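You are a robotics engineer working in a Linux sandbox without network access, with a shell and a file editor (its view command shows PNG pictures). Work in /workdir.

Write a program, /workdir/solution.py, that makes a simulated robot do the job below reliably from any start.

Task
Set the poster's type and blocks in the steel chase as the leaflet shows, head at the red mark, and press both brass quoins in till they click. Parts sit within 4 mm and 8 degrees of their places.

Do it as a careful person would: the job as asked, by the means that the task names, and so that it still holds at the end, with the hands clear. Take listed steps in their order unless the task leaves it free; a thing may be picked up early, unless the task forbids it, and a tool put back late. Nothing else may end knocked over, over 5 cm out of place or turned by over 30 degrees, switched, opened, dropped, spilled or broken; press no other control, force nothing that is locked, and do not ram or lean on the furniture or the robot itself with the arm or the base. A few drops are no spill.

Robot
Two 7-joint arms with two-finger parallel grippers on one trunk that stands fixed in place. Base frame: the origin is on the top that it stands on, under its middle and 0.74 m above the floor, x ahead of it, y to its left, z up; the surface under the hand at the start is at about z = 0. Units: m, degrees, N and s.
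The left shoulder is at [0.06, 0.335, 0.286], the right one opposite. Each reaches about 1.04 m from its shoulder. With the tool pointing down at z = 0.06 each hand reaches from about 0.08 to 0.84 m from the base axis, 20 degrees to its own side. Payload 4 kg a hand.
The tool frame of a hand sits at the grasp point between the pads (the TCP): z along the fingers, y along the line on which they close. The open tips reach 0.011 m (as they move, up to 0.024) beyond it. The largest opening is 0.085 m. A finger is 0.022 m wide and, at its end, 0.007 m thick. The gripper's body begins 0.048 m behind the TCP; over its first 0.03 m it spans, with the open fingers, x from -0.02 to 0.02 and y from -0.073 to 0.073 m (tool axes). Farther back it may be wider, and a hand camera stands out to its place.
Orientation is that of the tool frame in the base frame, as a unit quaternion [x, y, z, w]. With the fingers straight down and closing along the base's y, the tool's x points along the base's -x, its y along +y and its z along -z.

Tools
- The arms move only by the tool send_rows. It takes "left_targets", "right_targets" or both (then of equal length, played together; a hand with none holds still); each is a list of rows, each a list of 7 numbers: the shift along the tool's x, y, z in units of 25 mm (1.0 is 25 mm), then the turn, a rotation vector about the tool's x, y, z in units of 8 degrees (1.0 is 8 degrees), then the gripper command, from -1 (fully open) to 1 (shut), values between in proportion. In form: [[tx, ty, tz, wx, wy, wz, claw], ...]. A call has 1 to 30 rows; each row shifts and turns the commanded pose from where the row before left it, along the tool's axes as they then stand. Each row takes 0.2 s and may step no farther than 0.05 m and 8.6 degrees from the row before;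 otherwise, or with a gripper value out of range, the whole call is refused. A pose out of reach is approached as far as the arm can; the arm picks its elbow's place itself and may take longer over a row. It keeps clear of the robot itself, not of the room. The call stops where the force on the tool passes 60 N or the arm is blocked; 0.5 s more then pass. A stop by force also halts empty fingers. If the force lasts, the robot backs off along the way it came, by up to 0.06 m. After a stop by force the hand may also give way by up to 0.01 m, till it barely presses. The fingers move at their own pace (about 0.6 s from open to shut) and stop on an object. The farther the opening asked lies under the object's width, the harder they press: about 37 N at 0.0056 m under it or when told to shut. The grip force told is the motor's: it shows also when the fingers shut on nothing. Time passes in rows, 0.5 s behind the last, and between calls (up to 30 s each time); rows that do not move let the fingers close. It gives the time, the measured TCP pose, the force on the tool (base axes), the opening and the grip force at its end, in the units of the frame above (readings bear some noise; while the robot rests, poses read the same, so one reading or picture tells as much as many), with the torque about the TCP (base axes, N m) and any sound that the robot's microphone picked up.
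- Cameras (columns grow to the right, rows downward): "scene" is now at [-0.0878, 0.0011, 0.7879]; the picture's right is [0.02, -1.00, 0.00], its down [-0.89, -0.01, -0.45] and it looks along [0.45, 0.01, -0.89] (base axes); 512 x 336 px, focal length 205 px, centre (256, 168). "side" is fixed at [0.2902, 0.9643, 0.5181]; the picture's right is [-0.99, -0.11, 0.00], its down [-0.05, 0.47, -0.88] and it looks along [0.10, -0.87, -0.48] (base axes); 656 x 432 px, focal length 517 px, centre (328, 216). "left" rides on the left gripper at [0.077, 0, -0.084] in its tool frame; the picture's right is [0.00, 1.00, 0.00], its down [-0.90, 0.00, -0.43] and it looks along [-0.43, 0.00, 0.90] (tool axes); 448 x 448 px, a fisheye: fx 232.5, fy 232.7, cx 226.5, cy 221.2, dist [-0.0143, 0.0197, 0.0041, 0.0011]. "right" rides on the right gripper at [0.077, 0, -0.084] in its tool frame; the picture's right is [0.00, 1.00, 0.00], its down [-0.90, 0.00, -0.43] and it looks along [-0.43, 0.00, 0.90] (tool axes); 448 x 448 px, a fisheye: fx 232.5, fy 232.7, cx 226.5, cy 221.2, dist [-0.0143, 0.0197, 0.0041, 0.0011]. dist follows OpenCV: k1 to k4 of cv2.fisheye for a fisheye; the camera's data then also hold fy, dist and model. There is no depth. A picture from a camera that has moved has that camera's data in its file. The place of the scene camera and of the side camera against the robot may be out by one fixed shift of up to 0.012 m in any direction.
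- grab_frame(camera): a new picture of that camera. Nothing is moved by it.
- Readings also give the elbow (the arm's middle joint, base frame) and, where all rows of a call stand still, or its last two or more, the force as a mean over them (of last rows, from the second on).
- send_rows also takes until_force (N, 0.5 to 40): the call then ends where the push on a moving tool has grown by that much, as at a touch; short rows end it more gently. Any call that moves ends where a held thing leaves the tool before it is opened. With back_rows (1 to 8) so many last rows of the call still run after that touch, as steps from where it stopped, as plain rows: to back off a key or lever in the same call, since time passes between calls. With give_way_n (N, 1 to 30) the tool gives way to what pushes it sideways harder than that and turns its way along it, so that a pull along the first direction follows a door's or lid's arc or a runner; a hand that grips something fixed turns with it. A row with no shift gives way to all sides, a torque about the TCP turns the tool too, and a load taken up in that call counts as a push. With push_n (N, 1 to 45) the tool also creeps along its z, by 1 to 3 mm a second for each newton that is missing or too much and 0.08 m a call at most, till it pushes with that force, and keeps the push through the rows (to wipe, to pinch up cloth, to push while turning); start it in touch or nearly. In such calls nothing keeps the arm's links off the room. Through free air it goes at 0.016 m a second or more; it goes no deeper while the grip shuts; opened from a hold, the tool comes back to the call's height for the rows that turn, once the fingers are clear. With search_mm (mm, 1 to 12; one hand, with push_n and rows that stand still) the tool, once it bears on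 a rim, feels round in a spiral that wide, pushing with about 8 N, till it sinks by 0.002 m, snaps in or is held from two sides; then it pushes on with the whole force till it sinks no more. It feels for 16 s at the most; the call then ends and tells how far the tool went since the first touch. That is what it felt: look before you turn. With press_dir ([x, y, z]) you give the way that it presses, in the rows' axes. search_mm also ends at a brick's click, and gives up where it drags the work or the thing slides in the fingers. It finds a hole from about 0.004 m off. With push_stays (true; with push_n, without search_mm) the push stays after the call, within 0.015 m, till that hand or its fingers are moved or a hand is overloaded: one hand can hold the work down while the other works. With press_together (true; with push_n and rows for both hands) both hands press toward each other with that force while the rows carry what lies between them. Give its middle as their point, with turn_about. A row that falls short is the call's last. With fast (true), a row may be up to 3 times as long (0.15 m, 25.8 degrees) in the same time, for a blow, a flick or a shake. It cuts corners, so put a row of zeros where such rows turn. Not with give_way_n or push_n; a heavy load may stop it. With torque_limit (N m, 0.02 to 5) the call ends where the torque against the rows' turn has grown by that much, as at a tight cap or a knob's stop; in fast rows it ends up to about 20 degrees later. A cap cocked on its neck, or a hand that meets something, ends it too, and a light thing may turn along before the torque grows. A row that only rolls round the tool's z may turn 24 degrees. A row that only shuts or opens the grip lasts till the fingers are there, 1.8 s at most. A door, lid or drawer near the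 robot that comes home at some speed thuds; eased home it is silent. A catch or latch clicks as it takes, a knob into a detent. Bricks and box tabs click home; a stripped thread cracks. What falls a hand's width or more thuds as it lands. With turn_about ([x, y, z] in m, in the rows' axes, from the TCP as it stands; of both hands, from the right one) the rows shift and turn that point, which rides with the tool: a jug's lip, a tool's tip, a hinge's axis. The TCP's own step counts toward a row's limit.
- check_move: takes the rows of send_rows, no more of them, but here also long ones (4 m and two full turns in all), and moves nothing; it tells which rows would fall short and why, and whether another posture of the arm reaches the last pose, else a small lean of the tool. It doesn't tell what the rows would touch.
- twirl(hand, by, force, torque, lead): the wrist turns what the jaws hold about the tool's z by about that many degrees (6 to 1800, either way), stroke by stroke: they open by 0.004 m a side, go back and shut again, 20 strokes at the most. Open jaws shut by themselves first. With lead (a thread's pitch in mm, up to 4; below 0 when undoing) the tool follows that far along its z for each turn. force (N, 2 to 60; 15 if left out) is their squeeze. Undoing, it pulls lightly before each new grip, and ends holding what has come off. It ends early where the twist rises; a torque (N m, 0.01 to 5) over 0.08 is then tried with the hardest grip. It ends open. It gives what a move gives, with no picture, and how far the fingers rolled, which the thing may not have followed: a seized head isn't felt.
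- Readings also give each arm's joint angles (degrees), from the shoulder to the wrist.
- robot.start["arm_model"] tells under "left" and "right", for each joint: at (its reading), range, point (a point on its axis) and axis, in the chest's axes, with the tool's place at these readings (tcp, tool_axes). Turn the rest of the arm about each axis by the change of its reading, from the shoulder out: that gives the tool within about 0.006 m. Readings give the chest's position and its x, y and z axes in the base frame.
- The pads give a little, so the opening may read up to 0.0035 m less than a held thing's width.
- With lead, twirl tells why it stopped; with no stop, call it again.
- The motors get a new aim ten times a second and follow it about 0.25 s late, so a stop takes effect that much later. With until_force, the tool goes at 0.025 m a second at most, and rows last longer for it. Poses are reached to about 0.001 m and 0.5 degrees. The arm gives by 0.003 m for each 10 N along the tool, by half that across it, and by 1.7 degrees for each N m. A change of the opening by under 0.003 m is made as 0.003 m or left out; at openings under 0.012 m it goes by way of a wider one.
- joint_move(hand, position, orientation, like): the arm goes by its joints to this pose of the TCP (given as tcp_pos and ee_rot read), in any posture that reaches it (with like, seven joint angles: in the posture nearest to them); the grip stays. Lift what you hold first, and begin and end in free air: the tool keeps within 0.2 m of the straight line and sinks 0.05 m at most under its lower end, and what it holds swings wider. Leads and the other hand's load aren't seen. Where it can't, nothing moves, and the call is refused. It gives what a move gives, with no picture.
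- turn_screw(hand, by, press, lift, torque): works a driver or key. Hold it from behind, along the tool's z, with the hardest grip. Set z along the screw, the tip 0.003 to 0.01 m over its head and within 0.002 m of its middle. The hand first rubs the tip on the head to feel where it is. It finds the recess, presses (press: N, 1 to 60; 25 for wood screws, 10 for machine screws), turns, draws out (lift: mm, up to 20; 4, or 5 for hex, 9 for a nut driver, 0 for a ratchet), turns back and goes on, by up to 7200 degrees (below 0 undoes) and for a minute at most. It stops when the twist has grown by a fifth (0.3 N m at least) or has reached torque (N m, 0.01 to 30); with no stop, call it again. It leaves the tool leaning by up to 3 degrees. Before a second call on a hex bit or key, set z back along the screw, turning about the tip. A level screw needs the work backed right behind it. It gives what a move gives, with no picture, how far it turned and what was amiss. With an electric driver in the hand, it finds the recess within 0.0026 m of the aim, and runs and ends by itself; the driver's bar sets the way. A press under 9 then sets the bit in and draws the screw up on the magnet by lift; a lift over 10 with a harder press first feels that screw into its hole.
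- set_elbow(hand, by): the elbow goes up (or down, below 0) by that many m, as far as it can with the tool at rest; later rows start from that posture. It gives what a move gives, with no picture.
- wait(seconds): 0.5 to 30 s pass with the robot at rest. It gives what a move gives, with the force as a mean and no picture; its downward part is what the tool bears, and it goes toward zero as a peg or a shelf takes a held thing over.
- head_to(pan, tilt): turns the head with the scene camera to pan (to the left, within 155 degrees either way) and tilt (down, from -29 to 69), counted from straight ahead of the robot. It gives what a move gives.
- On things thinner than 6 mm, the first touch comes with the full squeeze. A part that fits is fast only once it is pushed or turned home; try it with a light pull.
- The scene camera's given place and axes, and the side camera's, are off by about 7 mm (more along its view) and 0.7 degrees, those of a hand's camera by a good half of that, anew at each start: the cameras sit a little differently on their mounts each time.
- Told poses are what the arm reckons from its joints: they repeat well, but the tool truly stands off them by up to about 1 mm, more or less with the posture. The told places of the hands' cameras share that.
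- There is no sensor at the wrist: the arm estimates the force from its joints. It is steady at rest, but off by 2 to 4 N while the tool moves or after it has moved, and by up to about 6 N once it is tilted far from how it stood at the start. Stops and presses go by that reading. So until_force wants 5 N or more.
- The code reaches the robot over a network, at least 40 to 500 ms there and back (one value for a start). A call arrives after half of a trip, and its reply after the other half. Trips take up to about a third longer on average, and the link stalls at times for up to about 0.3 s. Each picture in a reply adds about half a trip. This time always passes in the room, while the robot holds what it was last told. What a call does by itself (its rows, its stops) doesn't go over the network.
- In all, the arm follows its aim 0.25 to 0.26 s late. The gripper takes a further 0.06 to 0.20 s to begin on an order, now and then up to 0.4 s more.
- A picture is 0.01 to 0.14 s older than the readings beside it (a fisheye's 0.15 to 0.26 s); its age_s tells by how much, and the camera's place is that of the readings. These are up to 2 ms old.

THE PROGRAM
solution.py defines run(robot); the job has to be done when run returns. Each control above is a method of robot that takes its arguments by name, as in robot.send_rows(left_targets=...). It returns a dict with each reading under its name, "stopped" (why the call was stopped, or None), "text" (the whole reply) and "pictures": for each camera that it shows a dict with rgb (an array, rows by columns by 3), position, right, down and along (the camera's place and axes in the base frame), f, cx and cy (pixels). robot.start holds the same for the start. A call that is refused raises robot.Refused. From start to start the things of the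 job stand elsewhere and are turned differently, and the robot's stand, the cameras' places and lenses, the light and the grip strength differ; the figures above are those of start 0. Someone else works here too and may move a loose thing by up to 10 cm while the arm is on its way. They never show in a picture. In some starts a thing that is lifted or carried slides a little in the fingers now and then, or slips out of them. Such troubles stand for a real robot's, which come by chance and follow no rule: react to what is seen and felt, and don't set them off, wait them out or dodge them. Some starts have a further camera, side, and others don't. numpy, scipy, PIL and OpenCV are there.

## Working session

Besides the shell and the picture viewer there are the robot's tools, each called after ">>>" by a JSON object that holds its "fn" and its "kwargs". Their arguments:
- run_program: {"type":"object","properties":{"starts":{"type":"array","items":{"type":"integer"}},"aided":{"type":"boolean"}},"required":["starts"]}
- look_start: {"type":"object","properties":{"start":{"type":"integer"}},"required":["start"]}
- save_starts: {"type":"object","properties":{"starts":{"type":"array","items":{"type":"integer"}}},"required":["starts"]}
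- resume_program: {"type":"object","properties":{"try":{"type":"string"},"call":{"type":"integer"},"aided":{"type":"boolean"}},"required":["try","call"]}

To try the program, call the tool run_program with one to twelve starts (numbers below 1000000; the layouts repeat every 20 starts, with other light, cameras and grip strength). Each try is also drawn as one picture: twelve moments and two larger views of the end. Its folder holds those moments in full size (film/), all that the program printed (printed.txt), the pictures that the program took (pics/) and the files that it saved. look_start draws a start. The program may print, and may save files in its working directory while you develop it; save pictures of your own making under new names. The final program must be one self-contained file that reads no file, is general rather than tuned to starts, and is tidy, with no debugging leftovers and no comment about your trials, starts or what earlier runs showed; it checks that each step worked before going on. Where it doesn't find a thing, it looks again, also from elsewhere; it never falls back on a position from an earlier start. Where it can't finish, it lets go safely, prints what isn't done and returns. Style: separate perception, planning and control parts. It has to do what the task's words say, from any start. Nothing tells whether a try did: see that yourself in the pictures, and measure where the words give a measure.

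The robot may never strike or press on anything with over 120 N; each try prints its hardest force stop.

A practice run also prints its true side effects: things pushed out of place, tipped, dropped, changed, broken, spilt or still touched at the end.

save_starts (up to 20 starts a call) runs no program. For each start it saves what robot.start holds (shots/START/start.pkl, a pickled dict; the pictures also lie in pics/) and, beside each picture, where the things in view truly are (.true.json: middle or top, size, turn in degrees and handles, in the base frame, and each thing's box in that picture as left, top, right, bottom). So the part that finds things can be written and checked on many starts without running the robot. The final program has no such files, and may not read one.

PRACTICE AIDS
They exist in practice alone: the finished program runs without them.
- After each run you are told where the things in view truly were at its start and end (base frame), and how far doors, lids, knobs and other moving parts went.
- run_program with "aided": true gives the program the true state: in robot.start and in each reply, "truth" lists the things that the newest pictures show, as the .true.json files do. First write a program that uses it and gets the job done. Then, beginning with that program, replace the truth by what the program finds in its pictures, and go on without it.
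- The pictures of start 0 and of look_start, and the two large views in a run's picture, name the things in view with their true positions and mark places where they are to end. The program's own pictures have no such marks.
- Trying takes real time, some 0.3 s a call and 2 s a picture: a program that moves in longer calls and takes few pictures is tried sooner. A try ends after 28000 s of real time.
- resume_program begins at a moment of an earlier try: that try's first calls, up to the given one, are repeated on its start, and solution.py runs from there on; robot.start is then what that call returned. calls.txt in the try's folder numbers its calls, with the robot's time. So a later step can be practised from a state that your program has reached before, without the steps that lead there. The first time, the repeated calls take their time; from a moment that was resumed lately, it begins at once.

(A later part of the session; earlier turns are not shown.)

```bash
cd /workdir && cat src/h_job.py
```

```text
MOST_STEPS, MOST_STEPS_A_PART = 220, 30


class Compositor:
    """Does the job part by part, looking at the outcome of each step."""

    def __init__(self, robot):
        self.rig = Rig(robot)
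        self.planner = Planner(self.rig.arms)
        self.arm, self.bench = self.rig.arms[0], None
        self.steps, self.searched, self.efforts, self.pushed = 0, None, Counter(), Counter()

    # ---- Getting about ----

    def travel(self, end, load=None):
        self.arm.raise_elbow()
        if self.arm.twisted and load is None:
            with contextlib.suppress(Setback):
                self.arm.untwist()
        for way in itertools.islice(self.planner.ways(self.arm, end, load), 12):
            if self.arm.can_follow(way):
                return self.arm.must_follow(way + [end])
        raise NoWay("there is no clear way")

    def park(self):
        try:
            self.travel(self.arm.rest)
        except NoWay:
            self.arm.untwist()
        self.arm.parked = True

    def use(self, arm):
        if arm is not self.arm and not self.arm.parked:
            self.park()
        self.arm, arm.parked = arm, False

    # ---- Looking ----

    def views_from(self, stations):
        """A picture from over each (point, height, wrist roll) that the arm can get to."""
        views, self.arm.asked_opening = [], WIDE_OPEN
        for point, height, roll in stations:
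            for tool in itertools.islice(self.planner.viewpoints(self.arm, point, height, roll), 0, 12, 4):
                try:
                    self.travel(tool)
                except Setback:
                    continue
                views.append(self.arm.view())
                break
        return views

    def sweep_side(self, chase):
        side = np.sign(self.arm.reach.shoulder[1])
        stations = (-130, 150, 50), (80, 170, 30), (80, 310, 0), (-130, 290, 0), (-110, 430, -30), (80, 450, -60)
        return self.views_from([(chase[:3, 3] + (x, side * y, 0), 285, side * roll) for x, y, roll in stations])

    def find_chase(self):
        for pan in (None, 30, -30, 0):
            if pan is not None:
                self.rig.call("head_to", pan=pan, tilt=58)
            chase, match = spot_chase(self.rig.head_view())
            if match > 0.7:
                return chase
            for arm in self.rig.arms:
                self.use(arm)
            self.park()
        raise Setback("the chase is not to be seen")

    def learn_camera(self, chase):
        """Calibrates the working hand's camera at the chase; returns the chase's pose and the pictures."""
        arm, side = self.arm, np.sign(self.arm.reach.shoulder[1])
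        for higher in (0, 25, 50):
            views = self.views_from([(chase[:3, 3], height + higher, side * roll)
                                     for height, roll in ((250, -110), (165, -40), (210, 50))])
            if len(views) > 1:
                seen, match = spot_chase(views[0])
                chase = calibrate(arm.camera, views, seen if match > 0.7 else chase)
                arm.camera.wood = wood_colour(views, chase)
                if all(edge_support(CHASE, chase, [view])[0] > 0.55 for view in views):
                    return chase, views
        raise Setback("the chase is not made out from close by")

    def get_bearings(self):
        """Learns both hand cameras and finds the chase and all the parts."""
        chase, views = self.find_chase(), []
        for arm in self.rig.arms[::-1]:
            self.use(arm)
            chase, close = self.learn_camera(chase)
            views += close + self.sweep_side(chase)
        self.bench = self.planner.bench = Bench(chase, views)
        self.bench.add(find_parts(self.bench.missing(), views, self.bench.things()))

    def check_chase(self, views, held=None):
        """Whether the chase is about where it was; if not, finds it again from higher up."""
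        if self.bench.follow_chase(views, held):
            return True
        self.arm.follow(straight(self.arm.aim, shift(z=max(220 - self.arm.aim[2, 3], 10)) @ self.arm.aim))
        view = self.arm.view()
        guesses = (snap_chase(guess, view) for guess in (self.bench.chase, spot_chase(view)[0]))
        self.bench.follow_chase([view], guess=max(guesses, key=lambda guess: edge_support(CHASE, guess, [view])[0]))
        return False

    def search_near(self, point):
        """Looks from three sides and finds the loose parts round the point afresh."""
        bench, roll = self.bench, np.clip(self.arm.roll, -90, 90)
        ways = apply(turn(47 * self.steps * Z), [(50, 0, 0), (-35, 55, 0), (-35, -55, 0)])
        views = self.views_from([(point + way, 215, roll) for way in ways])
        if len(views) < 2:
            return
        if level_distance(point, bench.chase[:3, 3]) < 160:
            self.check_chase(views)
        bench.find_afresh(views, point)
        self.searched = self.steps

    def search_everywhere(self):
        bench, views = self.bench, []
        middle = bench.chase @ turn(47 * self.steps * Z) @ shift(25)
        for arm in sorted(self.rig.arms, key=lambda arm: arm.parked):
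            self.use(arm)
            views += self.views_from([(middle[:3, 3], 260, 0)]) + self.sweep_side(middle)
        bench.find_afresh(views)

    def look_at(self, part, views):
        """Checks the part in the pictures; if it is gone, searches round its place and returns None."""
        if self.bench.over_chase(part) and not self.check_chase(views):
            return None
        seen = self.bench.recheck(part, views)
        if not seen:
            self.search_near(part.frame[:3, 3])
        return seen

    def inspect(self, slot):
        """Looks at the part in this slot from the head's side and from the foot's."""
        bench, views = self.bench, []
        middle = shift(*bench.placed[slot].frame[:3, 3]) @ pose(bench.chase[:3, :3])
        arm, tools = self.planner.handiest([middle @ shift(0, aside, 68) @ DOWN for aside in (25, -35)])
        self.use(arm)
        arm.asked_opening = WIDE_OPEN
        for tool in tools:
            self.travel(tool)
            views.append(arm.view())
        seen = self.look_at(bench.unplace(slot), views)
        if seen and lies_near(misfit(seen, slot, bench.chase)):
            bench.place(seen, slot)

    def proofread(self):
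        """Looks over the whole forme; returns the slots whose parts are not seen in their places."""
        bench, roll, faulty = self.bench, np.clip(self.arm.roll, -90, 90), []
        points = apply(bench.chase, [(0, -75, 0), (-35, 30, 0), (35, 30, 0)])
        views = self.views_from([(point, 175, roll) for point in points])
        if not views or not bench.follow_chase(views):
            return SLOTS
        for slot, part in bench.placed.items():
            seen = examine(slot.shape, part.frame, views, bench.things(part), (2, 2, 1, 1, 1, 3))
            if seen.quality < CREDIBLE or not within_tolerance(misfit(seen, slot, bench.chase)):
                faulty.append(slot)
        return faulty

    # ---- Handling one part ----

    def pick(self, move):
        arm, grasp = self.arm, move.frame @ move.hold
        if apart(arm.aim, grasp)[1] > 15:
            self.travel(grasp @ shift(z=-HOVER))
        if arm.creep([grasp @ shift(z=-22), grasp]) and apart(arm.tool, grasp)[0] > 2.5:
            raise Setback("the fingers met something")
        arm.grip(0)
        self.bench.forget(move.part)
        if not -4.5 < arm.opening - move.width < 2 + move.part.shape.relief * abs(move.hold[2, 1]):
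            raise Setback("the grip is not as wide as the part")

    def carry(self, move, goal):
        """Brings the part over the goal; returns how it then sits in the fingers, and the picture."""
        shape, arm = move.part.shape, self.arm
        self.travel(settled(shape, goal, CARRY_HEIGHT) @ move.hold, shape.bulk.at(inverse(move.hold)))
        view = arm.view()
        if not arm.holding:
            raise Setback("the part slipped out")
        return find_in_hand(shape, move.hold, view), view

    def let_go(self, move, wider, ground):
        """Opens the fingers and draws the hand back; returns the part as it should now lie."""
        arm, shape = self.arm, move.part.shape
        frame = settled(shape, levelled(shape, arm.tool @ inverse(move.hold)), ground)
        arm.grip(move.width + wider)
        arm.move_to(arm.aim @ shift(z=-25), 13)
        return self.bench.grounded(Sighting(0, shape, frame))

    def put_down(self, move, slot):
        """Sets the held part down at its goal, which is chosen anew if the part has swung in the fingers."""
        hold, _ = self.carry(move, move.goal)
        if hold is not None and apart(hold, move.hold)[1] > 6:
            move = self.planner.rerouted(move, hold, slot)
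            self.carry(move, move.goal)
        elif hold is not None:
            move = move._replace(hold=hold)
        self.arm.move_to(shift(z=25) @ move.goal @ move.hold)
        self.arm.creep([move.goal @ move.hold])
        self.bench.add([self.let_go(move, 10, BOARD_TOP)])

    def press_in(self, seat, hold):
        """Presses the held quoin down till it clicks, trying a little to either side if it does not."""
        for along, force in ((0, 32), (0, 45), (2, 45), (-2, 45), (4, 45), (-4, 45)):
            self.arm.creep([seat @ shift(along, -0.6, height) @ hold for height in (4.5, 1)])
            if not self.arm.holding:
                raise Setback("the quoin slipped out")
            self.arm.press(force)
            if self.rig.clicked:
                return True
            self.arm.creep([shift(z=4.5) @ self.arm.aim])
        return self.rig.clicked

    def enter(self, move, slot, release, trial):
        """Takes the held part along its way into the chase; returns whether it got there."""
        arm, bench, seat = self.arm, self.bench, self.bench.chase @ shift(*slot.place)
        jutting = [misfit(bench.placed[each], each, bench.chase)[0] for each in bench.placed if each.line == slot.line]
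        room = SIDE_ROOM + max(jutting + [0]) + trial
        way = [seat @ step @ move.hold for step in entry(slot, *release, room, trial)]
        arm.move_to(shift(z=8) @ way[0])
        if arm.creep(way) and apart(arm.tool, way[-1])[0] > 3.5:
            return False
        return self.press_in(seat, move.hold) if slot.shape.is_quoin else True

    def set_in(self, move, slot):
        """Sets the held part down in the chase or, if it will not go in, on a free spot."""
        bench, planner, shape = self.bench, self.planner, slot.shape
        release = planner.release_point(slot, move.hold, move.width)
        for trial in range(3):
            hold, view = self.carry(move, bench.chase @ shift(*slot.place) @ entry(slot, *(release or (0, 0)))[0])
            move = move if hold is None else move._replace(hold=hold)
            release = planner.release_point(slot, move.hold, move.width)
            if not release or hold is None:
                break
            held = shape.bulk.at(self.arm.tool @ inverse(hold))
            if self.check_chase([view], held) and self.enter(move, slot, release, trial):
                part = self.let_go(move, LET_GO, bench.chase[2, 3])
                return bench.place(part._replace(quality=float(shape.is_quoin)), slot)
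        else:
            bench.doubt_last_line()
        move = planner.with_goal(move, np.eye(4), slot, planner.resting_spots(move.part, slot, move.arm))
        if move.goal is None:
            raise Setback("there is no free spot")
        return self.put_down(move, slot)

    def push_home(self, slot):
        bench, part = self.bench, self.bench.placed[slot]
        self.pushed[slot] += 1
        for stroke in self.planner.pushes(part, slot) or []:
            arm, (start, end) = self.planner.handiest(stroke)
            self.use(arm)
            arm.grip(0)
            self.travel(shift(z=14) @ start)
            arm.creep([start, end])
            moved = apart(arm.tool, end)[0] < 7
            bench.placed[slot] = Sighting(0, slot.shape, bench.chase @ shift(*slot.place) if moved else part.frame)
            away = shift(*3 * unit((start - end)[:3, 3])) @ arm.aim
            arm.must_follow([away] + straight(away, shift(z=25) @ away))

    def drag_clear(self, part):
        options = self.planner.drag(part)[:5]
        if options:
            arm, start, way = options[self.steps % len(options)]
            self.use(arm)
            arm.grip(0)
            self.travel(start @ shift(z=-15))
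            arm.creep([start])
            arm.press(7, straight(arm.aim, shift(*way) @ arm.aim, 2))
            arm.move_to(arm.aim @ shift(z=-25))
        self.search_near(part.frame[:3, 3])

    def fetch(self, slot, parts, wanted=True):
        """Takes one of the parts into the slot, or a stage nearer to it."""
        move = self.planner.next_move(parts, slot, wanted)
        if not move and self.searched != self.steps - 1:
            return self.search_near(parts[0].frame[:3, 3])
        tries = self.planner.count_try(move) if move else 0
        if tries % 4 == 0 or (tries == 1 and move.cost > CHANCY):
            return self.drag_clear(move.part if move else parts[0])
        self.use(move.arm)
        self.arm.asked_opening = move.opening
        self.travel(self.planner.lookout(move))
        part = self.look_at(move.part, [self.arm.view()])
        frames = [frame for frame in equal_poses(part) if apart(frame, move.frame)[1] < 15] if part else []
        if not frames:
            return None
        move = move._replace(part=part, frame=levelled(part.shape, frames[0]))
        self.rig.clicked, self.pushed[slot] = False, 0
        self.pick(move)
        return self.set_in(move, slot) if move.goal is None else self.put_down(move, slot)

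    # ---- The job ----

    def is_done(self, slot):
        part = self.bench and self.bench.placed.get(slot)
        return bool(part and part.quality) and (
            slot.shape.is_quoin or is_home(misfit(part, slot, self.bench.chase), self.pushed[slot]))

    def advance(self, slot):
        """Takes the one step that brings this slot nearer to being filled."""
        bench = self.bench
        if slot in bench.placed and self.pushed[slot] > 4:
            return self.fetch(slot, [bench.unplace(slot)])
        if slot in bench.placed:
            part = bench.placed[slot]
            released = not self.pushed[slot] and not is_home(misfit(part, slot, bench.chase), 0)
            return self.push_home(slot) if part.quality or released else self.inspect(slot)
        strays = [part for part in bench.loose if bench.over_chase(part)]
        parts = [part for part in strays or bench.loose if part.shape is slot.shape]
        for part in parts:
            if lies_near(misfit(part, slot, bench.chase)) and (
                    self.rig.clicked if slot.shape.is_quoin else self.planner.pushes(part, slot)):
                return bench.place(part, slot)
        if parts:
            return self.fetch(slot, parts)
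        if strays:
            return self.fetch(next(each for each in SLOTS if each.shape is strays[0].shape), strays[:1], False)
        return self.search_everywhere()

    def let_go_safely(self):
        """Lowers anything held till it rests, opens the fingers and lifts the hand."""
        arm = self.arm
        if arm.holding:
            arm.creep([shift(z=min(tip_reach(arm.opening) + 8 - arm.aim[2, 3], 0)) @ arm.aim])
        arm.grip(min(arm.opening + 8, WIDE_OPEN))
        arm.follow(straight(arm.aim, shift(z=40) @ arm.aim))

    def open_slots(self):
        return [slot for slot in SLOTS if not self.is_done(slot)]

    def set_forme(self):
        upset = None
        for self.steps in range(MOST_STEPS):
            slot = next(iter(self.open_slots()), None)
            if slot is None:
                return
            self.efforts[slot] += 1
            if self.efforts[slot] > MOST_STEPS_A_PART:
                raise Setback(f"the {slot.shape.name} would not go in")
            try:
                if upset is None:
                    self.advance(slot)
                else:
                    where, upset = upset, None
                    self.search_near(where)
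            except Setback as setback:
                if self.arm.holding or not isinstance(setback, NoWay):
                    upset = self.arm.tool[:3, 3]
                    self.let_go_safely()
        raise Setback("too many steps have gone wrong")

    def withdraw(self):
        try:
            self.let_go_safely()
            self.park()
        except Setback as setback:
            print("The hand could not be parked:", setback)


def run(robot):
    compositor = Compositor(robot)
    try:
        compositor.get_bearings()
        compositor.set_forme()
        amiss = compositor.proofread()
    except Setback as setback:
        print("Stopped:", setback)
        amiss = compositor.open_slots()
    finally:
        compositor.withdraw()
    if amiss:
        print("Not seen in place:", ", ".join(slot.shape.name for slot in amiss))
    else:
        print("The forme is set and both quoins have clicked.")
```

```bash
cd /workdir && cat src/e_arm.py src/f_plan.py
```

```text
# ======================================================================================
# Planning
# ======================================================================================

DOWN = turn(180 * Y)
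ROW_LENGTH, ROW_TURN = 36.0, 7.5


def tool_pose(place, yaw, lean=(0, 0, 0)):
    """The tool pointing down, turned about the vertical and then leant by a level rotation vector."""
    return shift(*place) @ turn(lean) @ turn(yaw * Z) @ DOWN


def yaw_and_lean(tool):
    lean = swing(-Z, tool[:3, 2])
    return heading(-(turn(-lean) @ tool)[:3, 0]), lean


def straight(start, end, step=ROW_LENGTH, angle=ROW_TURN):
    """Evenly spaced poses after start, up to end."""
    between = offset(start, end)
    count = max(1, math.ceil(max(np.linalg.norm(between[:3]) / step, np.linalg.norm(between[3:]) / angle)))
    return [nudged(start, between * (i + 1) / count) for i in range(count)]


class Reach:
    """What one arm can do with its elbow up."""

    ROLL_LIMIT = 165

    def __init__(self, model, chest):
        points = apply(chest, 1000 * np.array(model["point"] + [model["tcp"]]))
        self.shoulder = points[1]
        self.upper, self.fore, self.hand = (np.linalg.norm(points[i + 2] - points[i]) for i in (1, 3, 5))
        self.pan_sign = np.sign(model["axis"][0][2])
        self.roll_sign = np.sign(np.dot(model["axis"][6], model["tool_axes"][2]))
        self.nearest, self.farthest = self._span(model["range"][3][1] - 3), self._span(model["range"][3][0] + 22)

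    def _span(self, bend):
        return math.sqrt(self.upper ** 2 + self.fore ** 2 + 2 * self.upper * self.fore * math.cos(math.radians(bend)))

    def wrist(self, tool):
        return tool[:3, 3] - self.hand * tool[:3, 2]

    def elbow(self, tool):
        way = self.wrist(tool) - self.shoulder
        span = np.linalg.norm(way)
        along = (span ** 2 + self.upper ** 2 - self.fore ** 2) / (2 * span)
        upward = unit(Z - way * way[2] / span ** 2)
        return self.shoulder + along * way / span + math.sqrt(max(self.upper ** 2 - along ** 2, 0)) * upward

    def roll(self, tool):
        """The last joint's turn about the tool's z; zero with the camera away from the elbow."""
        return -heading((self.wrist(tool) - self.elbow(tool)) @ tool[:3, :3])

    def bend(self, tool):
        """The wrist's bend, and how much of it goes the same way as the elbow's."""
        wrist = self.wrist(tool)
        bend = swing(unit(wrist - self.elbow(tool)), tool[:3, 2])
        return np.linalg.norm(bend), bend @ unit(np.cross(Z, wrist - self.shoulder))

    def posture(self, tool):
        """The joint angles for a tool that points straight down."""
        wrist, elbow = self.wrist(tool), self.elbow(tool)
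        links = [Z, elbow - self.shoulder, wrist - elbow, -Z]
        first, second, third = (np.linalg.norm(swing(a, b)) for a, b in zip(links, links[1:]))
        pan, roll = self.pan_sign * heading(wrist - self.shoulder), self.roll_sign * self.roll(tool)
        return [pan, first, 0, second, 0, third, roll]

    def strain(self, point):
        """A cost for working at a point that is awkwardly near or far."""
        return (max(abs(level_distance(point, self.shoulder) - 400) - 50, 0) / 30) ** 2

    def allows(self, tool):
        if not self.nearest <= np.linalg.norm(self.wrist(tool) - self.shoulder) <= self.farthest:
            return False
        bend, downward = self.bend(tool)
        return 12 < bend < 108 and downward > 8 and abs(self.roll(tool)) < self.ROLL_LIMIT

    def effort(self, tool):
        """A cost for nearing the last joint's end, the arm's full stretch or a straight wrist."""
        stretch = np.linalg.norm(self.wrist(tool) - self.shoulder)
        return (self.roll(tool) / 85) ** 4 + (stretch / 470) ** 4 + (max(38 - self.bend(tool)[1], 0) / 7) ** 2

    def sweep(self, start, end, roll, turning, bow):
        """Poses from start to end that keep off the shoulder and turn the way the last joint can.

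        `roll` is that joint's turn at the start, `turning` the stretch of the way over which the
        tool turns, and `bow` how far the way bends away from the trunk."""
        (yaw, lean), (end_yaw, end_lean) = yaw_and_lean(start), yaw_and_lean(end)
        bearing = heading(self.wrist(end) - self.shoulder) - heading(self.wrist(start) - self.shoulder)
        expected = wrapped(bearing) - (self.roll(end) - roll)
        spin = expected + wrapped(end_yaw - yaw - expected)
        shares, poses = np.linspace(0, 1, 25), [start]
        for share, turned in zip(shares[1:], np.interp(shares[1:], turning, (0, 1))):
            place = (start + share * (end - start))[:3, 3] + 2 * bow * math.sqrt(share * (1 - share)) * X
            tool = tool_pose(place, yaw + turned * spin, lean + turned * (end_lean - lean))
            way = self.wrist(tool) - self.shoulder
            lacking = math.sqrt(max(self.nearest ** 2 - way[2] ** 2, 0)) - np.linalg.norm(way[:2])
            poses.append(shift(*max(lacking, 0) * unit(way[:2])) @ tool)
        steps = np.array([apart(a, b) for a, b in zip(poses, poses[1:])]) / (ROW_LENGTH, ROW_TURN)
        done = np.concatenate([[0], np.cumsum(steps.max(1) + 1e-6)])
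        marks = np.interp(np.linspace(0, done[-1], math.ceil(done[-1]) + 1)[1:-1], done, range(len(poses)))
        return [nudged(poses[int(mark)], mark % 1 * offset(poses[int(mark)], poses[int(mark) + 1]))
                for mark in marks] + [end]


# ---- Where each part goes ----

# A part's place in the chase when all is pushed up to the head and to the left. `beside` is the
# height of what stands left of it; a part that `closes` its line has to enter a tight gap.
Slot = namedtuple("Slot", "shape line place beside closes")


def lay_out():
    slots, y = [], CHASE.inner[1]
    for number, line in enumerate(LEAFLET):
        x, beside = -CHASE.inner[0], CHASE.rim
        for index, shape in enumerate(line):
            width, length, height = shape.half
            if shape.is_quoin:
                place = np.mean(CHASE.quoin_marks[index][:2]), (y - CHASE.inner[1]) / 2, height
            else:
                place = x + width, y - length, height
            slots.append(Slot(shape, number, place, beside, index == len(line) - 1 and not shape.is_quoin))
            x, beside = x + 2 * width, 2 * height
        y -= 2 * line[0].half[1]
    return slots


SLOTS = lay_out()


def is_upright(part):
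    return part.frame[2, 2] > 0.75


def equal_poses(part):
    return [part.frame, part.frame @ turn(180 * Z)] if part.shape.reversible else [part.frame]


def misfit(part, slot, chase):
    """The vector of six by which the part is off the slot."""
    return min((offset(chase @ shift(*slot.place), frame) for frame in equal_poses(part)),
               key=lambda error: np.linalg.norm(error[3:]))


def lies_near(error):
    """Whether a part with this misfit lies flat in the chase, a push or two from its slot."""
    return (np.abs(error - (4, -40, 0, 0, 0, 0)) < (7, 43, 3, 5, 5, 12)).all()


def is_home(error, pushed):
    """Whether the part sits tight, or well within its tolerance where further pushes have not helped."""
    return (np.abs(error[[0, 1, 5]]) < np.array([2.2, 1.2, 2]) + min(0.6 * max(pushed - 1, 0), 1.8)).all()


def within_tolerance(error):
    return np.linalg.norm(error[:3]) < 4 and np.linalg.norm(error[3:]) < 8


def levelled(shape, frame):
    """The pose without any slope that is too slight to tell from none."""
    up = frame[2, :3] * (np.abs(frame[2, :3]) * np.maximum(shape.half, 12) > 1.0)
    return frame @ turn(swing(unit(up), frame[2, :3]))


def near_foot(slot, short=-12):
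    """Whether a finger behind the part, that far short of its slot, would stand over the chase's rim."""
    return slot.place[1] + short - slot.shape.half[1] < 22 - CHASE.inner[1]


def farthest_back(slot):
    """How far short of its slot a part may be set down."""
    return 0 if slot.shape.is_quoin else min(slot.place[1] - slot.shape.half[1] + CHASE.inner[1] - 3, 26)


# ---- Choosing grips and ways ----

# `hold` is the tool's pose in the frame of the part, which lies at `frame`; `goal` is where the part
# is put down to be taken afresh, or None if it goes into the chase.
Move = namedtuple("Move", "cost arm part frame hold width opening goal")
HOVER, CARRY_HEIGHT, SIDE_ROOM, LET_GO = 45.0, 50.0, 3.0, 5.0
CHANCY = 400.0  # The cost of a pose that may or may not be clear of clutter.
QUARTER_TURNS = [pose(rotation) for rotation in Rotation.create_group("O").as_matrix().round()]


def hold_at(tip, width, spin=0, pitch=0):
    """The tool's pose with the finger tips, that far apart, round the given point."""
    return shift(*tip) @ turn(pitch * Y) @ turn(spin * Z) @ DOWN @ shift(z=-tip_reach(width))


def pad_offset(shape):
    """How far right of the part's middle a finger has to be to pass the neighbour on the left."""
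    return max(PAD_HALF_WIDTH + 2 - shape.half[0], 0)


def seating_holds(slot):
    """Holds from head to foot that keep the pads clear of the part's neighbours, each with its cost."""
    (_, right), (_, head), (_, top) = slot.shape.spans[-1]
    aside, height = pad_offset(slot.shape), top - (7.5 if slot.shape.is_quoin else 10)
    if near_foot(slot) or (slot.closes and aside):
        height = max(height, CHASE.rim + 1.5 - slot.shape.half[2] - 6 * slot.shape.is_stick)
    for spin, pitch in itertools.product((0, 180), (0,) if right < 16 else (0, -14, 14)):
        yield abs(pitch) / 2, hold_at((aside, 0, height + abs(pitch) / 12), 2 * head, spin, pitch), 2 * head


@functools.lru_cache(maxsize=None)
def staging_holds(shape, up, sign, tipping):
    """Holds that carry a part as it lies, with one of its axes up, or tip it a quarter turn toward upright."""
    holds = []
    for axes in QUARTER_TURNS:
        (width, length, height), face = np.abs(shape.half @ axes[:3, :3]), axes[2, :3]
        if axes[up, 2] * sign <= 0 or 2 * length > WIDE_OPEN - 8 or (face[1] and shape.is_quoin):
            continue
        if tipping:
            slants = [(side, side * pitch, 0) for side in (-1, 1) for pitch in (35, 45, 55)
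                      if side == face[0] or face[2] < 0]
        else:
            slants = [(0, pitch, 0) for pitch in (0, -15, 15, -30, 30, -42, 42)]
            slants += [(0, 0, -14), (0, 0, 14), (-1, 0, 0), (1, 0, 0)]
        for (side, pitch, askew), depth in itertools.product(slants, (11, 6)):
            lean = math.radians(abs(pitch))
            z = max(height - depth, PAD_HALF_WIDTH * math.sin(lean) + 2.2 - height)
            x = max(width - depth, PAD_HALF_WIDTH * math.cos(lean) + 2.2 - width) if tipping else 5 + width / 4
            hold = axes @ turn(askew * X) @ hold_at((side * x, 0, z), 2 * length, 0, pitch)
            posture = turn(-90 * side * tipping * Y) @ inverse(axes)
            if hand_body(2 * length + 10).at(settled(shape, posture, 0) @ hold).points()[..., 2].min() > 0.4:
                cost = abs(pitch) / 10 + abs(askew) + 11 - depth + 6 * abs(side) * (not tipping)
                holds.append((cost, hold, 2 * length, posture))
    return holds


class Planner:
    """Chooses grips, resting places and ways that keep clear of what is known."""

    def __init__(self, arms):
        self.arms, self.bench, self.tried = arms, None, []

    def room(self, body, obstacles):
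        """The gap round a body; clutter counts as a steep heap."""
        points = body.points(3)
        heap = np.minimum(1.9 * self.bench.depth_in_clutter(points) + 25, 290)
        return min(body.gap(obstacles, 12), (points[..., 2] - heap).min())

    def overhangs(self, body):
        """Whether the body would meet the clutter if that had tall, upright sides."""
        points = body.points(3)
        return ((self.bench.depth_in_clutter(points) > -10) & (points[..., 2] < 125)).any()

    def risk(self, arm, tool, openings, obstacles):
        """The cost of having the hand at this pose, or infinity where it cannot be."""
        hover = tool @ shift(z=-HOVER)
        if not (arm.reach.allows(tool) and arm.reach.allows(hover)):
            return math.inf
        bodies = [hand_body(opening).at(tool) for opening in openings] + [hand_body(openings[0]).at(hover)]
        room = min(self.room(body, obstacles) for body in bodies)
        if room < 1:
            return math.inf
        return 6 / room + CHANCY * any(map(self.overhangs, bodies)) + arm.reach.effort(tool)

    def grasp(self, arm, part, frame, hold, width, obstacles, cost):
        """The move that comes round the part with the fingers well apart or, failing that, only just."""
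        for earlier in (move.frame @ move.hold for move in self.tried[-12:] if move.arm is arm):
            if np.linalg.norm(arm.reach.wrist(earlier) - arm.reach.wrist(frame @ hold)) < 25:
                cost += 20 if apart(earlier, frame @ hold)[1] < 10 else 10
        for opening, dearer in ((min(width + 15, WIDE_OPEN), 0), (width + 8, 5)):
            risk = self.risk(arm, frame @ hold, (opening, width), obstacles)
            if risk < math.inf:
                return [Move(cost + dearer + risk + 3 * arm.parked, arm, part, frame, hold, width, opening, None)]
        return []

    def count_try(self, move):
        """Notes the move as tried; returns how often its part has now been gone for where it lies."""
        self.tried.append(move)
        return sum(each.part.shape is move.part.shape and apart(each.frame, move.frame)[0] < 8 for each in self.tried)

    def seaters(self, slot):
        """The arms that can bring a part to the slot, each with a cost, a hold and that hold's width."""
        seat = self.bench.chase @ shift(*slot.place)
        for arm, (cost, hold, width) in itertools.product(self.arms, seating_holds(slot)):
            if all(arm.reach.allows(seat @ shift(0, -back) @ hold) for back in (0, farthest_back(slot))):
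                yield arm, cost + (arm.reach.roll(seat @ hold) / 85) ** 4, hold, width

    def seating_moves(self, part, slot, obstacles):
        """Grasps of an upright part with which it can go straight into the chase."""
        seat = self.bench.chase @ shift(*slot.place)
        for (arm, cost, hold, width), frame in itertools.product(self.seaters(slot), equal_poses(part)):
            effort = cost + np.sum(np.divide(apart(frame, seat), (100, 60)))
            yield from self.grasp(arm, part, levelled(part.shape, frame), hold, width, obstacles, effort)

    def handiest(self, tools):
        """The arm that best gets to these poses, and the poses, turned half round if that suits it."""
        options = [(arm, [tool @ turn(spin * Z) for tool in tools]) for arm in self.arms for spin in (0, 180)]
        return min(options, key=lambda each: (not all(map(each[0].reach.allows, each[1])), each[0].parked,
                                              apart(each[0].aim, each[1][0])[1]))

    def staging_grasps(self, part, arms, obstacles, tipping):
        """Grasps for putting the part down elsewhere, each with the posture that it then has."""
        frame = levelled(part.shape, part.frame)
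        up = np.argmax(np.abs(frame[2, :3]))
        for cost, hold, width, posture in staging_holds(part.shape, up, np.sign(frame[2, up]), tipping):
            for arm in arms:
                for move in self.grasp(arm, part, frame, hold, width, obstacles, cost):
                    yield move, posture

    def outlook(self, part, slot, arm, obstacles):
        """The cost of the best grasp that would take the part on from where it lies."""
        if is_upright(part):
            return min((move.cost for move in self.seating_moves(part, slot, obstacles)), default=math.inf)
        costs = [move.cost for move, _ in self.staging_grasps(part, [arm], obstacles, True)]
        return 42 * round(1 - part.frame[2, 2]) + min(costs, default=math.inf)

    def resting_spots(self, part, slot, arm):
        """The points on the board that are roomy and easy to reach, each with its cost."""
        things, radius = self.bench.things(part), np.hypot(*part.shape.half[:2])
        x, y = self.bench.board_half - radius - 8
        spots, next_arms = [], {seater[0] for seater in self.seaters(slot)} or {arm}
        lattice = list(itertools.product(np.linspace(-x, x, 29), np.linspace(-y, y, 9), [BOARD_TOP]))
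        for spot in apply(self.bench.board, lattice):
            room = Boxes(shift(*spot)[None], np.array([[0, 0, 60]])).gap(things, radius + 45) - radius
            if room > 5:
                strain = (arm.reach.strain(spot) + min(other.reach.strain(spot) for other in next_arms)) / 2
                ways = np.linalg.norm(spot - part.frame[:3, 3]) + np.linalg.norm(spot - self.bench.chase[:3, 3])
                spots.append((120 / room + strain + ways / 120, spot))
        return sorted(spots, key=lambda each: each[0])[:24:2]

    def with_goal(self, move, posture, slot, spots):
        """The move completed by the best place and turn for putting the part down in this posture."""
        part, obstacles, options = move.part, self.bench.obstacles(move.part), []
        for (cost, spot), yaw in itertools.product(spots, range(0, 360, 24)):
            goal = settled(part.shape, shift(*spot) @ turn(yaw * Z) @ posture, BOARD_TOP + 0.6)
            cost += self.risk(move.arm, goal @ move.hold, (move.width + 10,), obstacles)
            if cost < math.inf:
                options.append((cost + apart(move.frame @ move.hold, goal @ move.hold)[1] / 60, goal))
        best = move._replace(cost=math.inf)
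        for cost, goal in sorted(options, key=lambda each: each[0])[:60]:
            if move.cost + cost + (8 if goal[2, 2] > 0.8 else 55) < best.cost:
                cost += move.cost + self.outlook(part._replace(frame=goal), slot, move.arm, obstacles)
                best = move._replace(cost=cost, goal=goal) if cost < best.cost else best
        return best

    def rerouted(self, move, hold, slot):
        """The move for a part that has swung into this hold: to a spot that suits it, or else as the hand meant to."""
        as_meant = settled(move.part.shape, move.goal @ move.hold @ inverse(hold), BOARD_TOP + 0.6)
        spots = self.resting_spots(move.part, slot, move.arm)
        return self.with_goal(move._replace(hold=hold, goal=as_meant), pose(move.goal[:3, :3]), slot, spots)

    def staging_moves(self, part, slot, tipping):
        """Moves that put the part down on a free spot where it can be taken better."""
        spots = {arm: self.resting_spots(part, slot, arm) for arm in self.arms}
        grasps = self.staging_grasps(part, self.arms, self.bench.obstacles(part), tipping)
        for move, posture in sorted(grasps, key=lambda each: each[0].cost)[:12]:
            move = self.with_goal(move, posture, slot, spots[move.arm])
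            if move.cost < math.inf:
                yield move

    def next_move(self, parts, slot, wanted=True):
        """Straight into the chase if one of the parts allows it with ease, otherwise by way of a free spot."""
        moves = [move for part in filter(is_upright, parts) if wanted
                 for move in self.seating_moves(part, slot, self.bench.obstacles(part))]
        for tipping, part in itertools.product((True, False), parts):
            if not any(move.cost < (30 if move.goal is None else 60) for move in moves):
                moves += itertools.islice(self.staging_moves(part, slot, tipping), 3)
        return min(moves, key=lambda move: move.cost, default=None)

    def way_out(self, part):
        """The short, level shift that takes the part toward the open without running into anything."""
        obstacles, body, middle = self.bench.obstacles(part), part.shape.bulk.at(part.frame), part.frame[:3, 3]
        standing = obstacles.only(obstacles.points()[..., 2].max(1) > 13)

        def gain(step):
            inward = step @ unit(self.bench.chase[:3, 3] - middle)
            off_clutter = min(-self.bench.depth_in_clutter(middle + step), 130)
            bump = min(body.at(shift(*step / 3)).gap(standing), 0)
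            return body.at(shift(*step)).gap(standing, 25) + 0.3 * (inward + off_clutter) + 3 * bump

        return max((apply(turn(angle * Z), 25 * X) for angle in range(0, 360, 15)), key=gain)

    def drag(self, part):
        """For a part that no grip fits: arms, and ways for shut fingers on its top to draw it clear, the best first."""
        obstacles, body, way = self.bench.obstacles(part), part.shape.bulk.at(part.frame), self.way_out(part)
        top, options = shift(*part.frame[:2, 3], body.points()[..., 2].max()), []
        for arm, yaw, pitch in itertools.product(self.arms, range(0, 360, 20), (0, -20, 20, -35, 35, -48, 48)):
            start = top @ turn(yaw * Z) @ hold_at((0, 0, abs(pitch) / 6), 0, 0, pitch)
            risk = sum(self.risk(arm, shift(*step + 2 * Z) @ start, (0,), obstacles) for step in (0, way))
            if risk < math.inf:
                options.append((abs(pitch) + risk, arm, start, way))
        return [option[1:] for option in sorted(options, key=lambda each: each[0])]

    def release_point(self, slot, hold, width):
        """How far short of its slot, and how high, the fingers have room to let the part go; None if nowhere."""
        earlier = [each.shape.bulk.at(shift(*each.place) @ shift(-1.5)) for each in SLOTS[:SLOTS.index(slot)]]
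        around = Boxes.joined([self.bench.fixtures] + [part.shape.bulk.at(part.frame) for part in self.bench.loose])
        obstacles = Boxes.joined([CHASE.bulk, around.at(inverse(self.bench.chase))] + earlier)
        seat, farthest = shift(*slot.place), farthest_back(slot)
        body = Boxes.joined([hand_body(width), hand_body(width + LET_GO)]).at(hold)
        for lift in np.arange(0.6, 1 if slot.shape.is_quoin else 12):
            for back in np.linspace(min(farthest, 11), farthest, 9):
                if body.at(seat @ shift(0, -back, lift)).gap(obstacles, 3) > 0.5:
                    return min(back + 1, farthest), lift
        return None

    def pushes(self, part, slot):
        """Start and end poses of the shut fingers for each push that brings the part home; None without room."""
        error, (width, length, height) = misfit(part, slot, self.bench.chase), part.shape.half
        seat, skew = self.bench.chase @ shift(*slot.place), abs(math.sin(math.radians(error[5])))
        over_rim, margin, strokes = CHASE.rim + 0.5 - height, 5 + PAD_HALF_WIDTH * skew, []
        if error[0] > 2.2 and not slot.closes:
            reach = width + PAD_HALF_WIDTH
            strokes.append([(error[0] + reach + margin, error[1], over_rim), (reach, error[1], over_rim)])
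        aside, reach = pad_offset(part.shape), length + PAD_THICKNESS
        under_top = height - (2.7 if part.shape.relief else 4)
        tip = over_rim if part.shape.is_stick and near_foot(slot, error[1]) else under_top
        strokes.append([(aside, error[1] - reach - margin, tip), (aside, 0.6 - reach, tip)])
        strokes = [[seat @ hold_at(point, 0) for point in stroke] for stroke in strokes]
        things = self.bench.things(part)
        return strokes if all(hand_body(0).at(start).gap(things, 3) > -1 for start, _ in strokes) else None

    @staticmethod
    def lookout(move):
        """Where the hand checks on the part: just short of the grasp, or upright if the camera would be too low."""
        hover, middle = move.frame @ move.hold @ shift(z=-HOVER), move.frame[:3, 3]
        upright = tool_pose(middle + 75 * Z, yaw_and_lean(hover)[0])
        too_low = unit(apply(hover, CAMERA_PLACE) - middle)[2] < 0.6
        return upright if too_low and move.arm.reach.allows(upright) else hover

    def ways(self, arm, end, load=None):
        """Clear paths for the tool: up to carrying height, across, and down again."""
        body = hand_body(arm.asked_opening if load is None else round(arm.opening))
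        body = body if load is None else Boxes.joined([body, load])
        obstacles = self.bench.obstacles() if self.bench else None
        for higher, bow, turning in itertools.product((0, 45, 85, 150, 220), (0, 130), ((0, 1), (0.6, 1), (0, 0.4))):
            first, last = (shift(z=max(CARRY_HEIGHT + higher - body.at(tool).points()[..., 2].min(), 0)) @ tool
                           for tool in (arm.aim, end))
            across = arm.reach.sweep(first, last, arm.roll, turning, bow)
            passing = (body.at(tool) for tool in across[:-1])
            if not self.bench or all(self.room(each, obstacles) > 4 and not self.overhangs(each) for each in passing):
                yield straight(arm.aim, first) + across + straight(last, end)

    def viewpoints(self, arm, point, height, roll):
        """Tool poses that put the camera over the point, those nearest the given wrist roll first."""
        poses = []
        outward = unit((point - arm.reach.shoulder) * (1, 1, 0))
        for farther, yaw in itertools.product((0, 50, 100), range(0, 360, 15)):
            tool = tool_pose((0, 0, 0), yaw)
            tool = shift(*(point[0], point[1], height) + farther * outward - apply(tool, CAMERA_PLACE)) @ tool
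            if arm.reach.allows(tool):
                poses.append((abs(arm.reach.roll(tool) - roll) + 3 * farther, tool))
        for _, tool in sorted(poses, key=lambda each: each[0]):
            if not self.bench or self.room(hand_body(WIDE_OPEN).at(tool), self.bench.fixtures) > 10:
                yield tool


def entry(slot, back, lift, room=SIDE_ROOM, trial=0):
    """The part's poses, from its slot, on the way in: down, then left against its neighbour.

    A part that closes a line finds its neighbour with the left end lowered while the right end
    is still above the rim, and only then sinks. A quoin goes down the middle of its gap."""
    if slot.shape.is_quoin:
        aside = (0, -0.9, 0.9)[trial]
        return [shift(0, aside, 19), shift(0, aside, 8), shift(0, -0.5, 4)]
    if not slot.closes:
        return [shift(room, -back, 27), shift(room, -back, lift + 0.5), shift(-0.3, -back, lift)]
    right, firmer = CHASE.rim + 4.5, -0.7 * trial
    left = min(slot.beside - 4.5, right)
    middle, slope = (left + right) / 2, turn(-Y * math.degrees((right - left) / (2 * slot.shape.half[0])))
    sloping = [shift(x, -back, z) @ slope for x, z in ((room, 27), (room, middle), (firmer - 0.5, middle))]
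    return sloping + [shift(firmer - 0.2, -back, max(min(left, 8), lift)), shift(firmer + 0.4, -back, lift)]
```

```bash
cd /workdir && cat src/z_dev.py lg.sh mk.sh; ls runs | tail -20
```

```text
# DEV
import resource, sys, time, pickle, traceback
_LOG = open('log.txt', 'w', buffering=1); _VIEWS = []; _C = []
def _p(*a): print(f"{_C[0].rig.reading['clock']:.0f}" if _C else '', *a, file=_LOG)
def _r(a, n=1): return np.round(np.asarray(a, float), n).tolist()
def _wrap(owner, name, show):
    f = owner[name] if isinstance(owner, dict) else getattr(owner, name)
    def g(*a, **k):
        r = f(*a, **k); show(r, *a, **k); return r
    owner.__setitem__(name, g) if isinstance(owner, dict) else setattr(owner, name, g)
def _pre(owner, name, show):
    f = getattr(owner, name)
    def g(*a, **k):
        show(*a, **k); return f(*a, **k)
    setattr(owner, name, g)
_N = [0]
def _call(r, rig, control, **k):
    _N[0] += 1
    if r.get('stopped') or r.get('heard'): _p('  #', _N[0], control, (r.get('stopped') or '')[:120], 'HEARD '+str(r['heard']) if r.get('heard') else '')
    if control == 'set_elbow': _p('  elbow', round(k['by'], 3))
    if control == 'check_move' and 'fall short' in r['text']: _p('  check', r['text'][:130].replace('\n', ' '))
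_wrap(Rig, 'call', _call)
def _state():
    b = _C[0].bench if _C else None
    return b and dict(chase=b.chase, loose=[(x.quality, x.shape.name, x.frame) for x in b.loose], placed=[(SLOTS.index(s), x.quality, x.shape.name, x.frame) for s, x in b.placed.items()],
                      arm=_C[0].arm.side, pushed={SLOTS.index(s): n for s, n in _C[0].pushed.items()})
def _view(r, v, picture, camera, limbs, tool=None, opening=85):
    _VIEWS.append(dict(picture=dict(picture), limbs=limbs, tool=tool, opening=opening, camera=camera.__dict__, call=_N[0], state=_state(), truth=_C[0].rig.reading.get('truth')))
_wrap(View, '__init__', _view)
_wrap(Compositor, '__init__', lambda r, c, robot: _C.append(c))
_wrap(globals(), 'find_parts', lambda r, w, *a: _p('find v', len(_VIEWS) - 1, len(r), 'of', len(w), [(x.shape.name, round(float(x.quality), 2), _r(x.frame[:3, 3], 0), _r(x.frame[2, 2])) for x in sorted(r, key=lambda x: x.quality)[:3]]))
_Q = [0]
_wrap(globals(), 'examine', lambda r, *a: _Q.append(round(float(r.quality), 2)))
_wrap(globals(), 'find_in_hand', lambda r, s, h, v: _p('  inhand v', len(_VIEWS) - 1, 'LOST' if r is None else (_r(edge_support(s, v.tool @ inverse(r), [v])[0], 2), _r(offset(inverse(h), inverse(r))))))
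_wrap(Bench, 'recheck', lambda r, b, p, v: _p('  recheck' if len(v) == 1 else '  inspect', 'v', len(_VIEWS) - 1, p.shape.name, (round(float(r.quality), 2), _r(offset(p.frame, r.frame))) if r else ('LOST', _Q[-2:])))
_wrap(Bench, 'follow_chase', lambda r, b, v, *a, **k: _p('  chase', _r(b.chase[:3, 3]), _r(heading(b.chase[:3, 0]), 2), _r(edge_support(CHASE, b.chase, v, b.things())[0], 2), '' if r else 'LOST'))
_wrap(Compositor, 'learn_camera', lambda r, c, ch: _p('cal', _r(r[0][:3, 3]), _r(offset(np.eye(4), c.arm.camera.error)), [_r(edge_support(CHASE, r[0], [v])[0], 2) for v in r[1]]))
_pre(Compositor, 'pick', lambda c, m: _p('PICK #', _N[0], m.part.shape.name, m.arm.side, 'cost', _r(m.cost), 'at', _r(m.frame[:3, 3], 0), 'lean', _r(np.linalg.norm(yaw_and_lean(m.frame @ m.hold)[1]), 0), 'roll', _r(m.arm.roll, 0), 'goal', m.goal is not None and _r(m.goal[:3, 3], 0)))
_wrap(Compositor, 'pick', lambda r, c, m: _p('  width', _r(c.arm.opening - m.width), 'err', _r(offset(m.frame @ m.hold, c.arm.tool))))
_wrap(Arm, 'creep', lambda r, a, cs, *x, **k: _p('  creep', _r(offset(cs[-1], a.tool)[:3]), 'F', _r(a.read('force'), 0)))
_wrap(Arm, 'press', lambda r, a, f, *x: _p('  press', f, _r(a.tool[:3, 3]), 'F', _r(a.read('force'), 0), a.rig.clicked))
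_wrap(Compositor, 'enter', lambda r, c, m, s, rel, t: r or _p('CAUGHT #', _N[0], s.shape.name, _r(rel)))
_wrap(Planner, 'release_point', lambda r, p, s, *a: r or _p('NOROOM', s.shape.name))
_wrap(Planner, 'pushes', lambda r, p, x, s: r or _p('NOPUSH', s.shape.name))
_wrap(Arm, 'untwist', lambda r, a: _p('UNTWIST #', _N[0], _r(a.read('joint angles'), 0), _r(a.reach.posture(a.rest), 0)))
_pre(Compositor, 'drag_clear', lambda c, p: _p('DRAG #', _N[0], p.shape.name))
_pre(Compositor, 'search_everywhere', lambda c: _p('EVERYWHERE #', _N[0], [s.name for s in c.bench.missing()]))
Setback.__init__ = lambda s, reason: _p('SETBACK #', _N[0], reason[:90])
_pre(Compositor, 'push_home', lambda c, s: _p('  push', c.pushed[s], 'from', _r(misfit(c.bench.placed[s], s, c.bench.chase))))
_wrap(Compositor, 'advance', lambda r, c, s: c.is_done(s) and _p('SEATED #', _N[0], s.shape.name, _r(misfit(c.bench.placed[s], s, c.bench.chase)), 'steps', c.efforts[s], 'cpu', round(time.process_time()), 'MB', resource.getrusage(0).ru_maxrss // 1024))
def _proof(c, f=Compositor.proofread):
    global examine
    e, L = examine, []
    def ex(*a):
        r = e(*a); L.append(r); return r
    examine = ex
    r = f(c); examine = e
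    _p('PROOF', len(r), [(x.shape.name[-6:], round(float(x.quality), 2), _r(misfit(x, s, c.bench.chase))) for x, s in zip(L, c.bench.placed)])
    return r
Compositor.proofread = _proof
_wrap(Planner, 'rerouted', lambda r, p, m, h, s: _p('REROUTED #', _N[0], _r(r.cost), _r(r.goal[:3, 3], 0)))
_run = run
def run(robot):
    try: _run(robot)
    except Exception: traceback.print_exc(file=_LOG); traceback.print_exc()
    finally:
        pickle.dump(_VIEWS, open('views.pkl', 'wb'))
        c = _C[0]
        if c.bench:
            b = c.bench
            pickle.dump(dict(cams={a.side: a.camera.__dict__ for a in c.rig.arms}, board=b.board, board_half=b.board_half, fixtures=tuple(b.fixtures), explained=np.packbits(b.explained)), open('bench.pkl', 'wb'))
for d in /workdir/runs/$1*; do echo "== $(basename $d) $(grep -c SEATED $d/log.txt) seated, $(grep -c PICK $d/log.txt) picks: $(tail -2 $d/printed.txt | tr '\n' ' ' | cut -c1-150)"; grep -E "SETBACK|LOST|CAUGHT|NOROOM|NOPUSH|DRAG|EVERYWHERE|REROUTED|UNTWIST|blocked|PROOF [1-9]|Error|check |push [1-9]|thud" $d/log.txt | grep -v "recheck.*(0\|recheck.*(1" | cut -c1-${3:-110} | head -${2:-12}; done
cd /workdir; cat src/[a-h]_*.py $@ > solution.py; python3 -c "import ast;ast.parse(open('/workdir/solution.py').read())"; wc -l solution.py
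020_start60
020_start62
020_start68
021_start52
021_start68
022_start80
022_start81
022_start82
022_start83
022_start84
022_start85
022_start86
022_start87
023_start80
023_start83
023_start88
023_start89
023_start90
023_start91
023_start92
```

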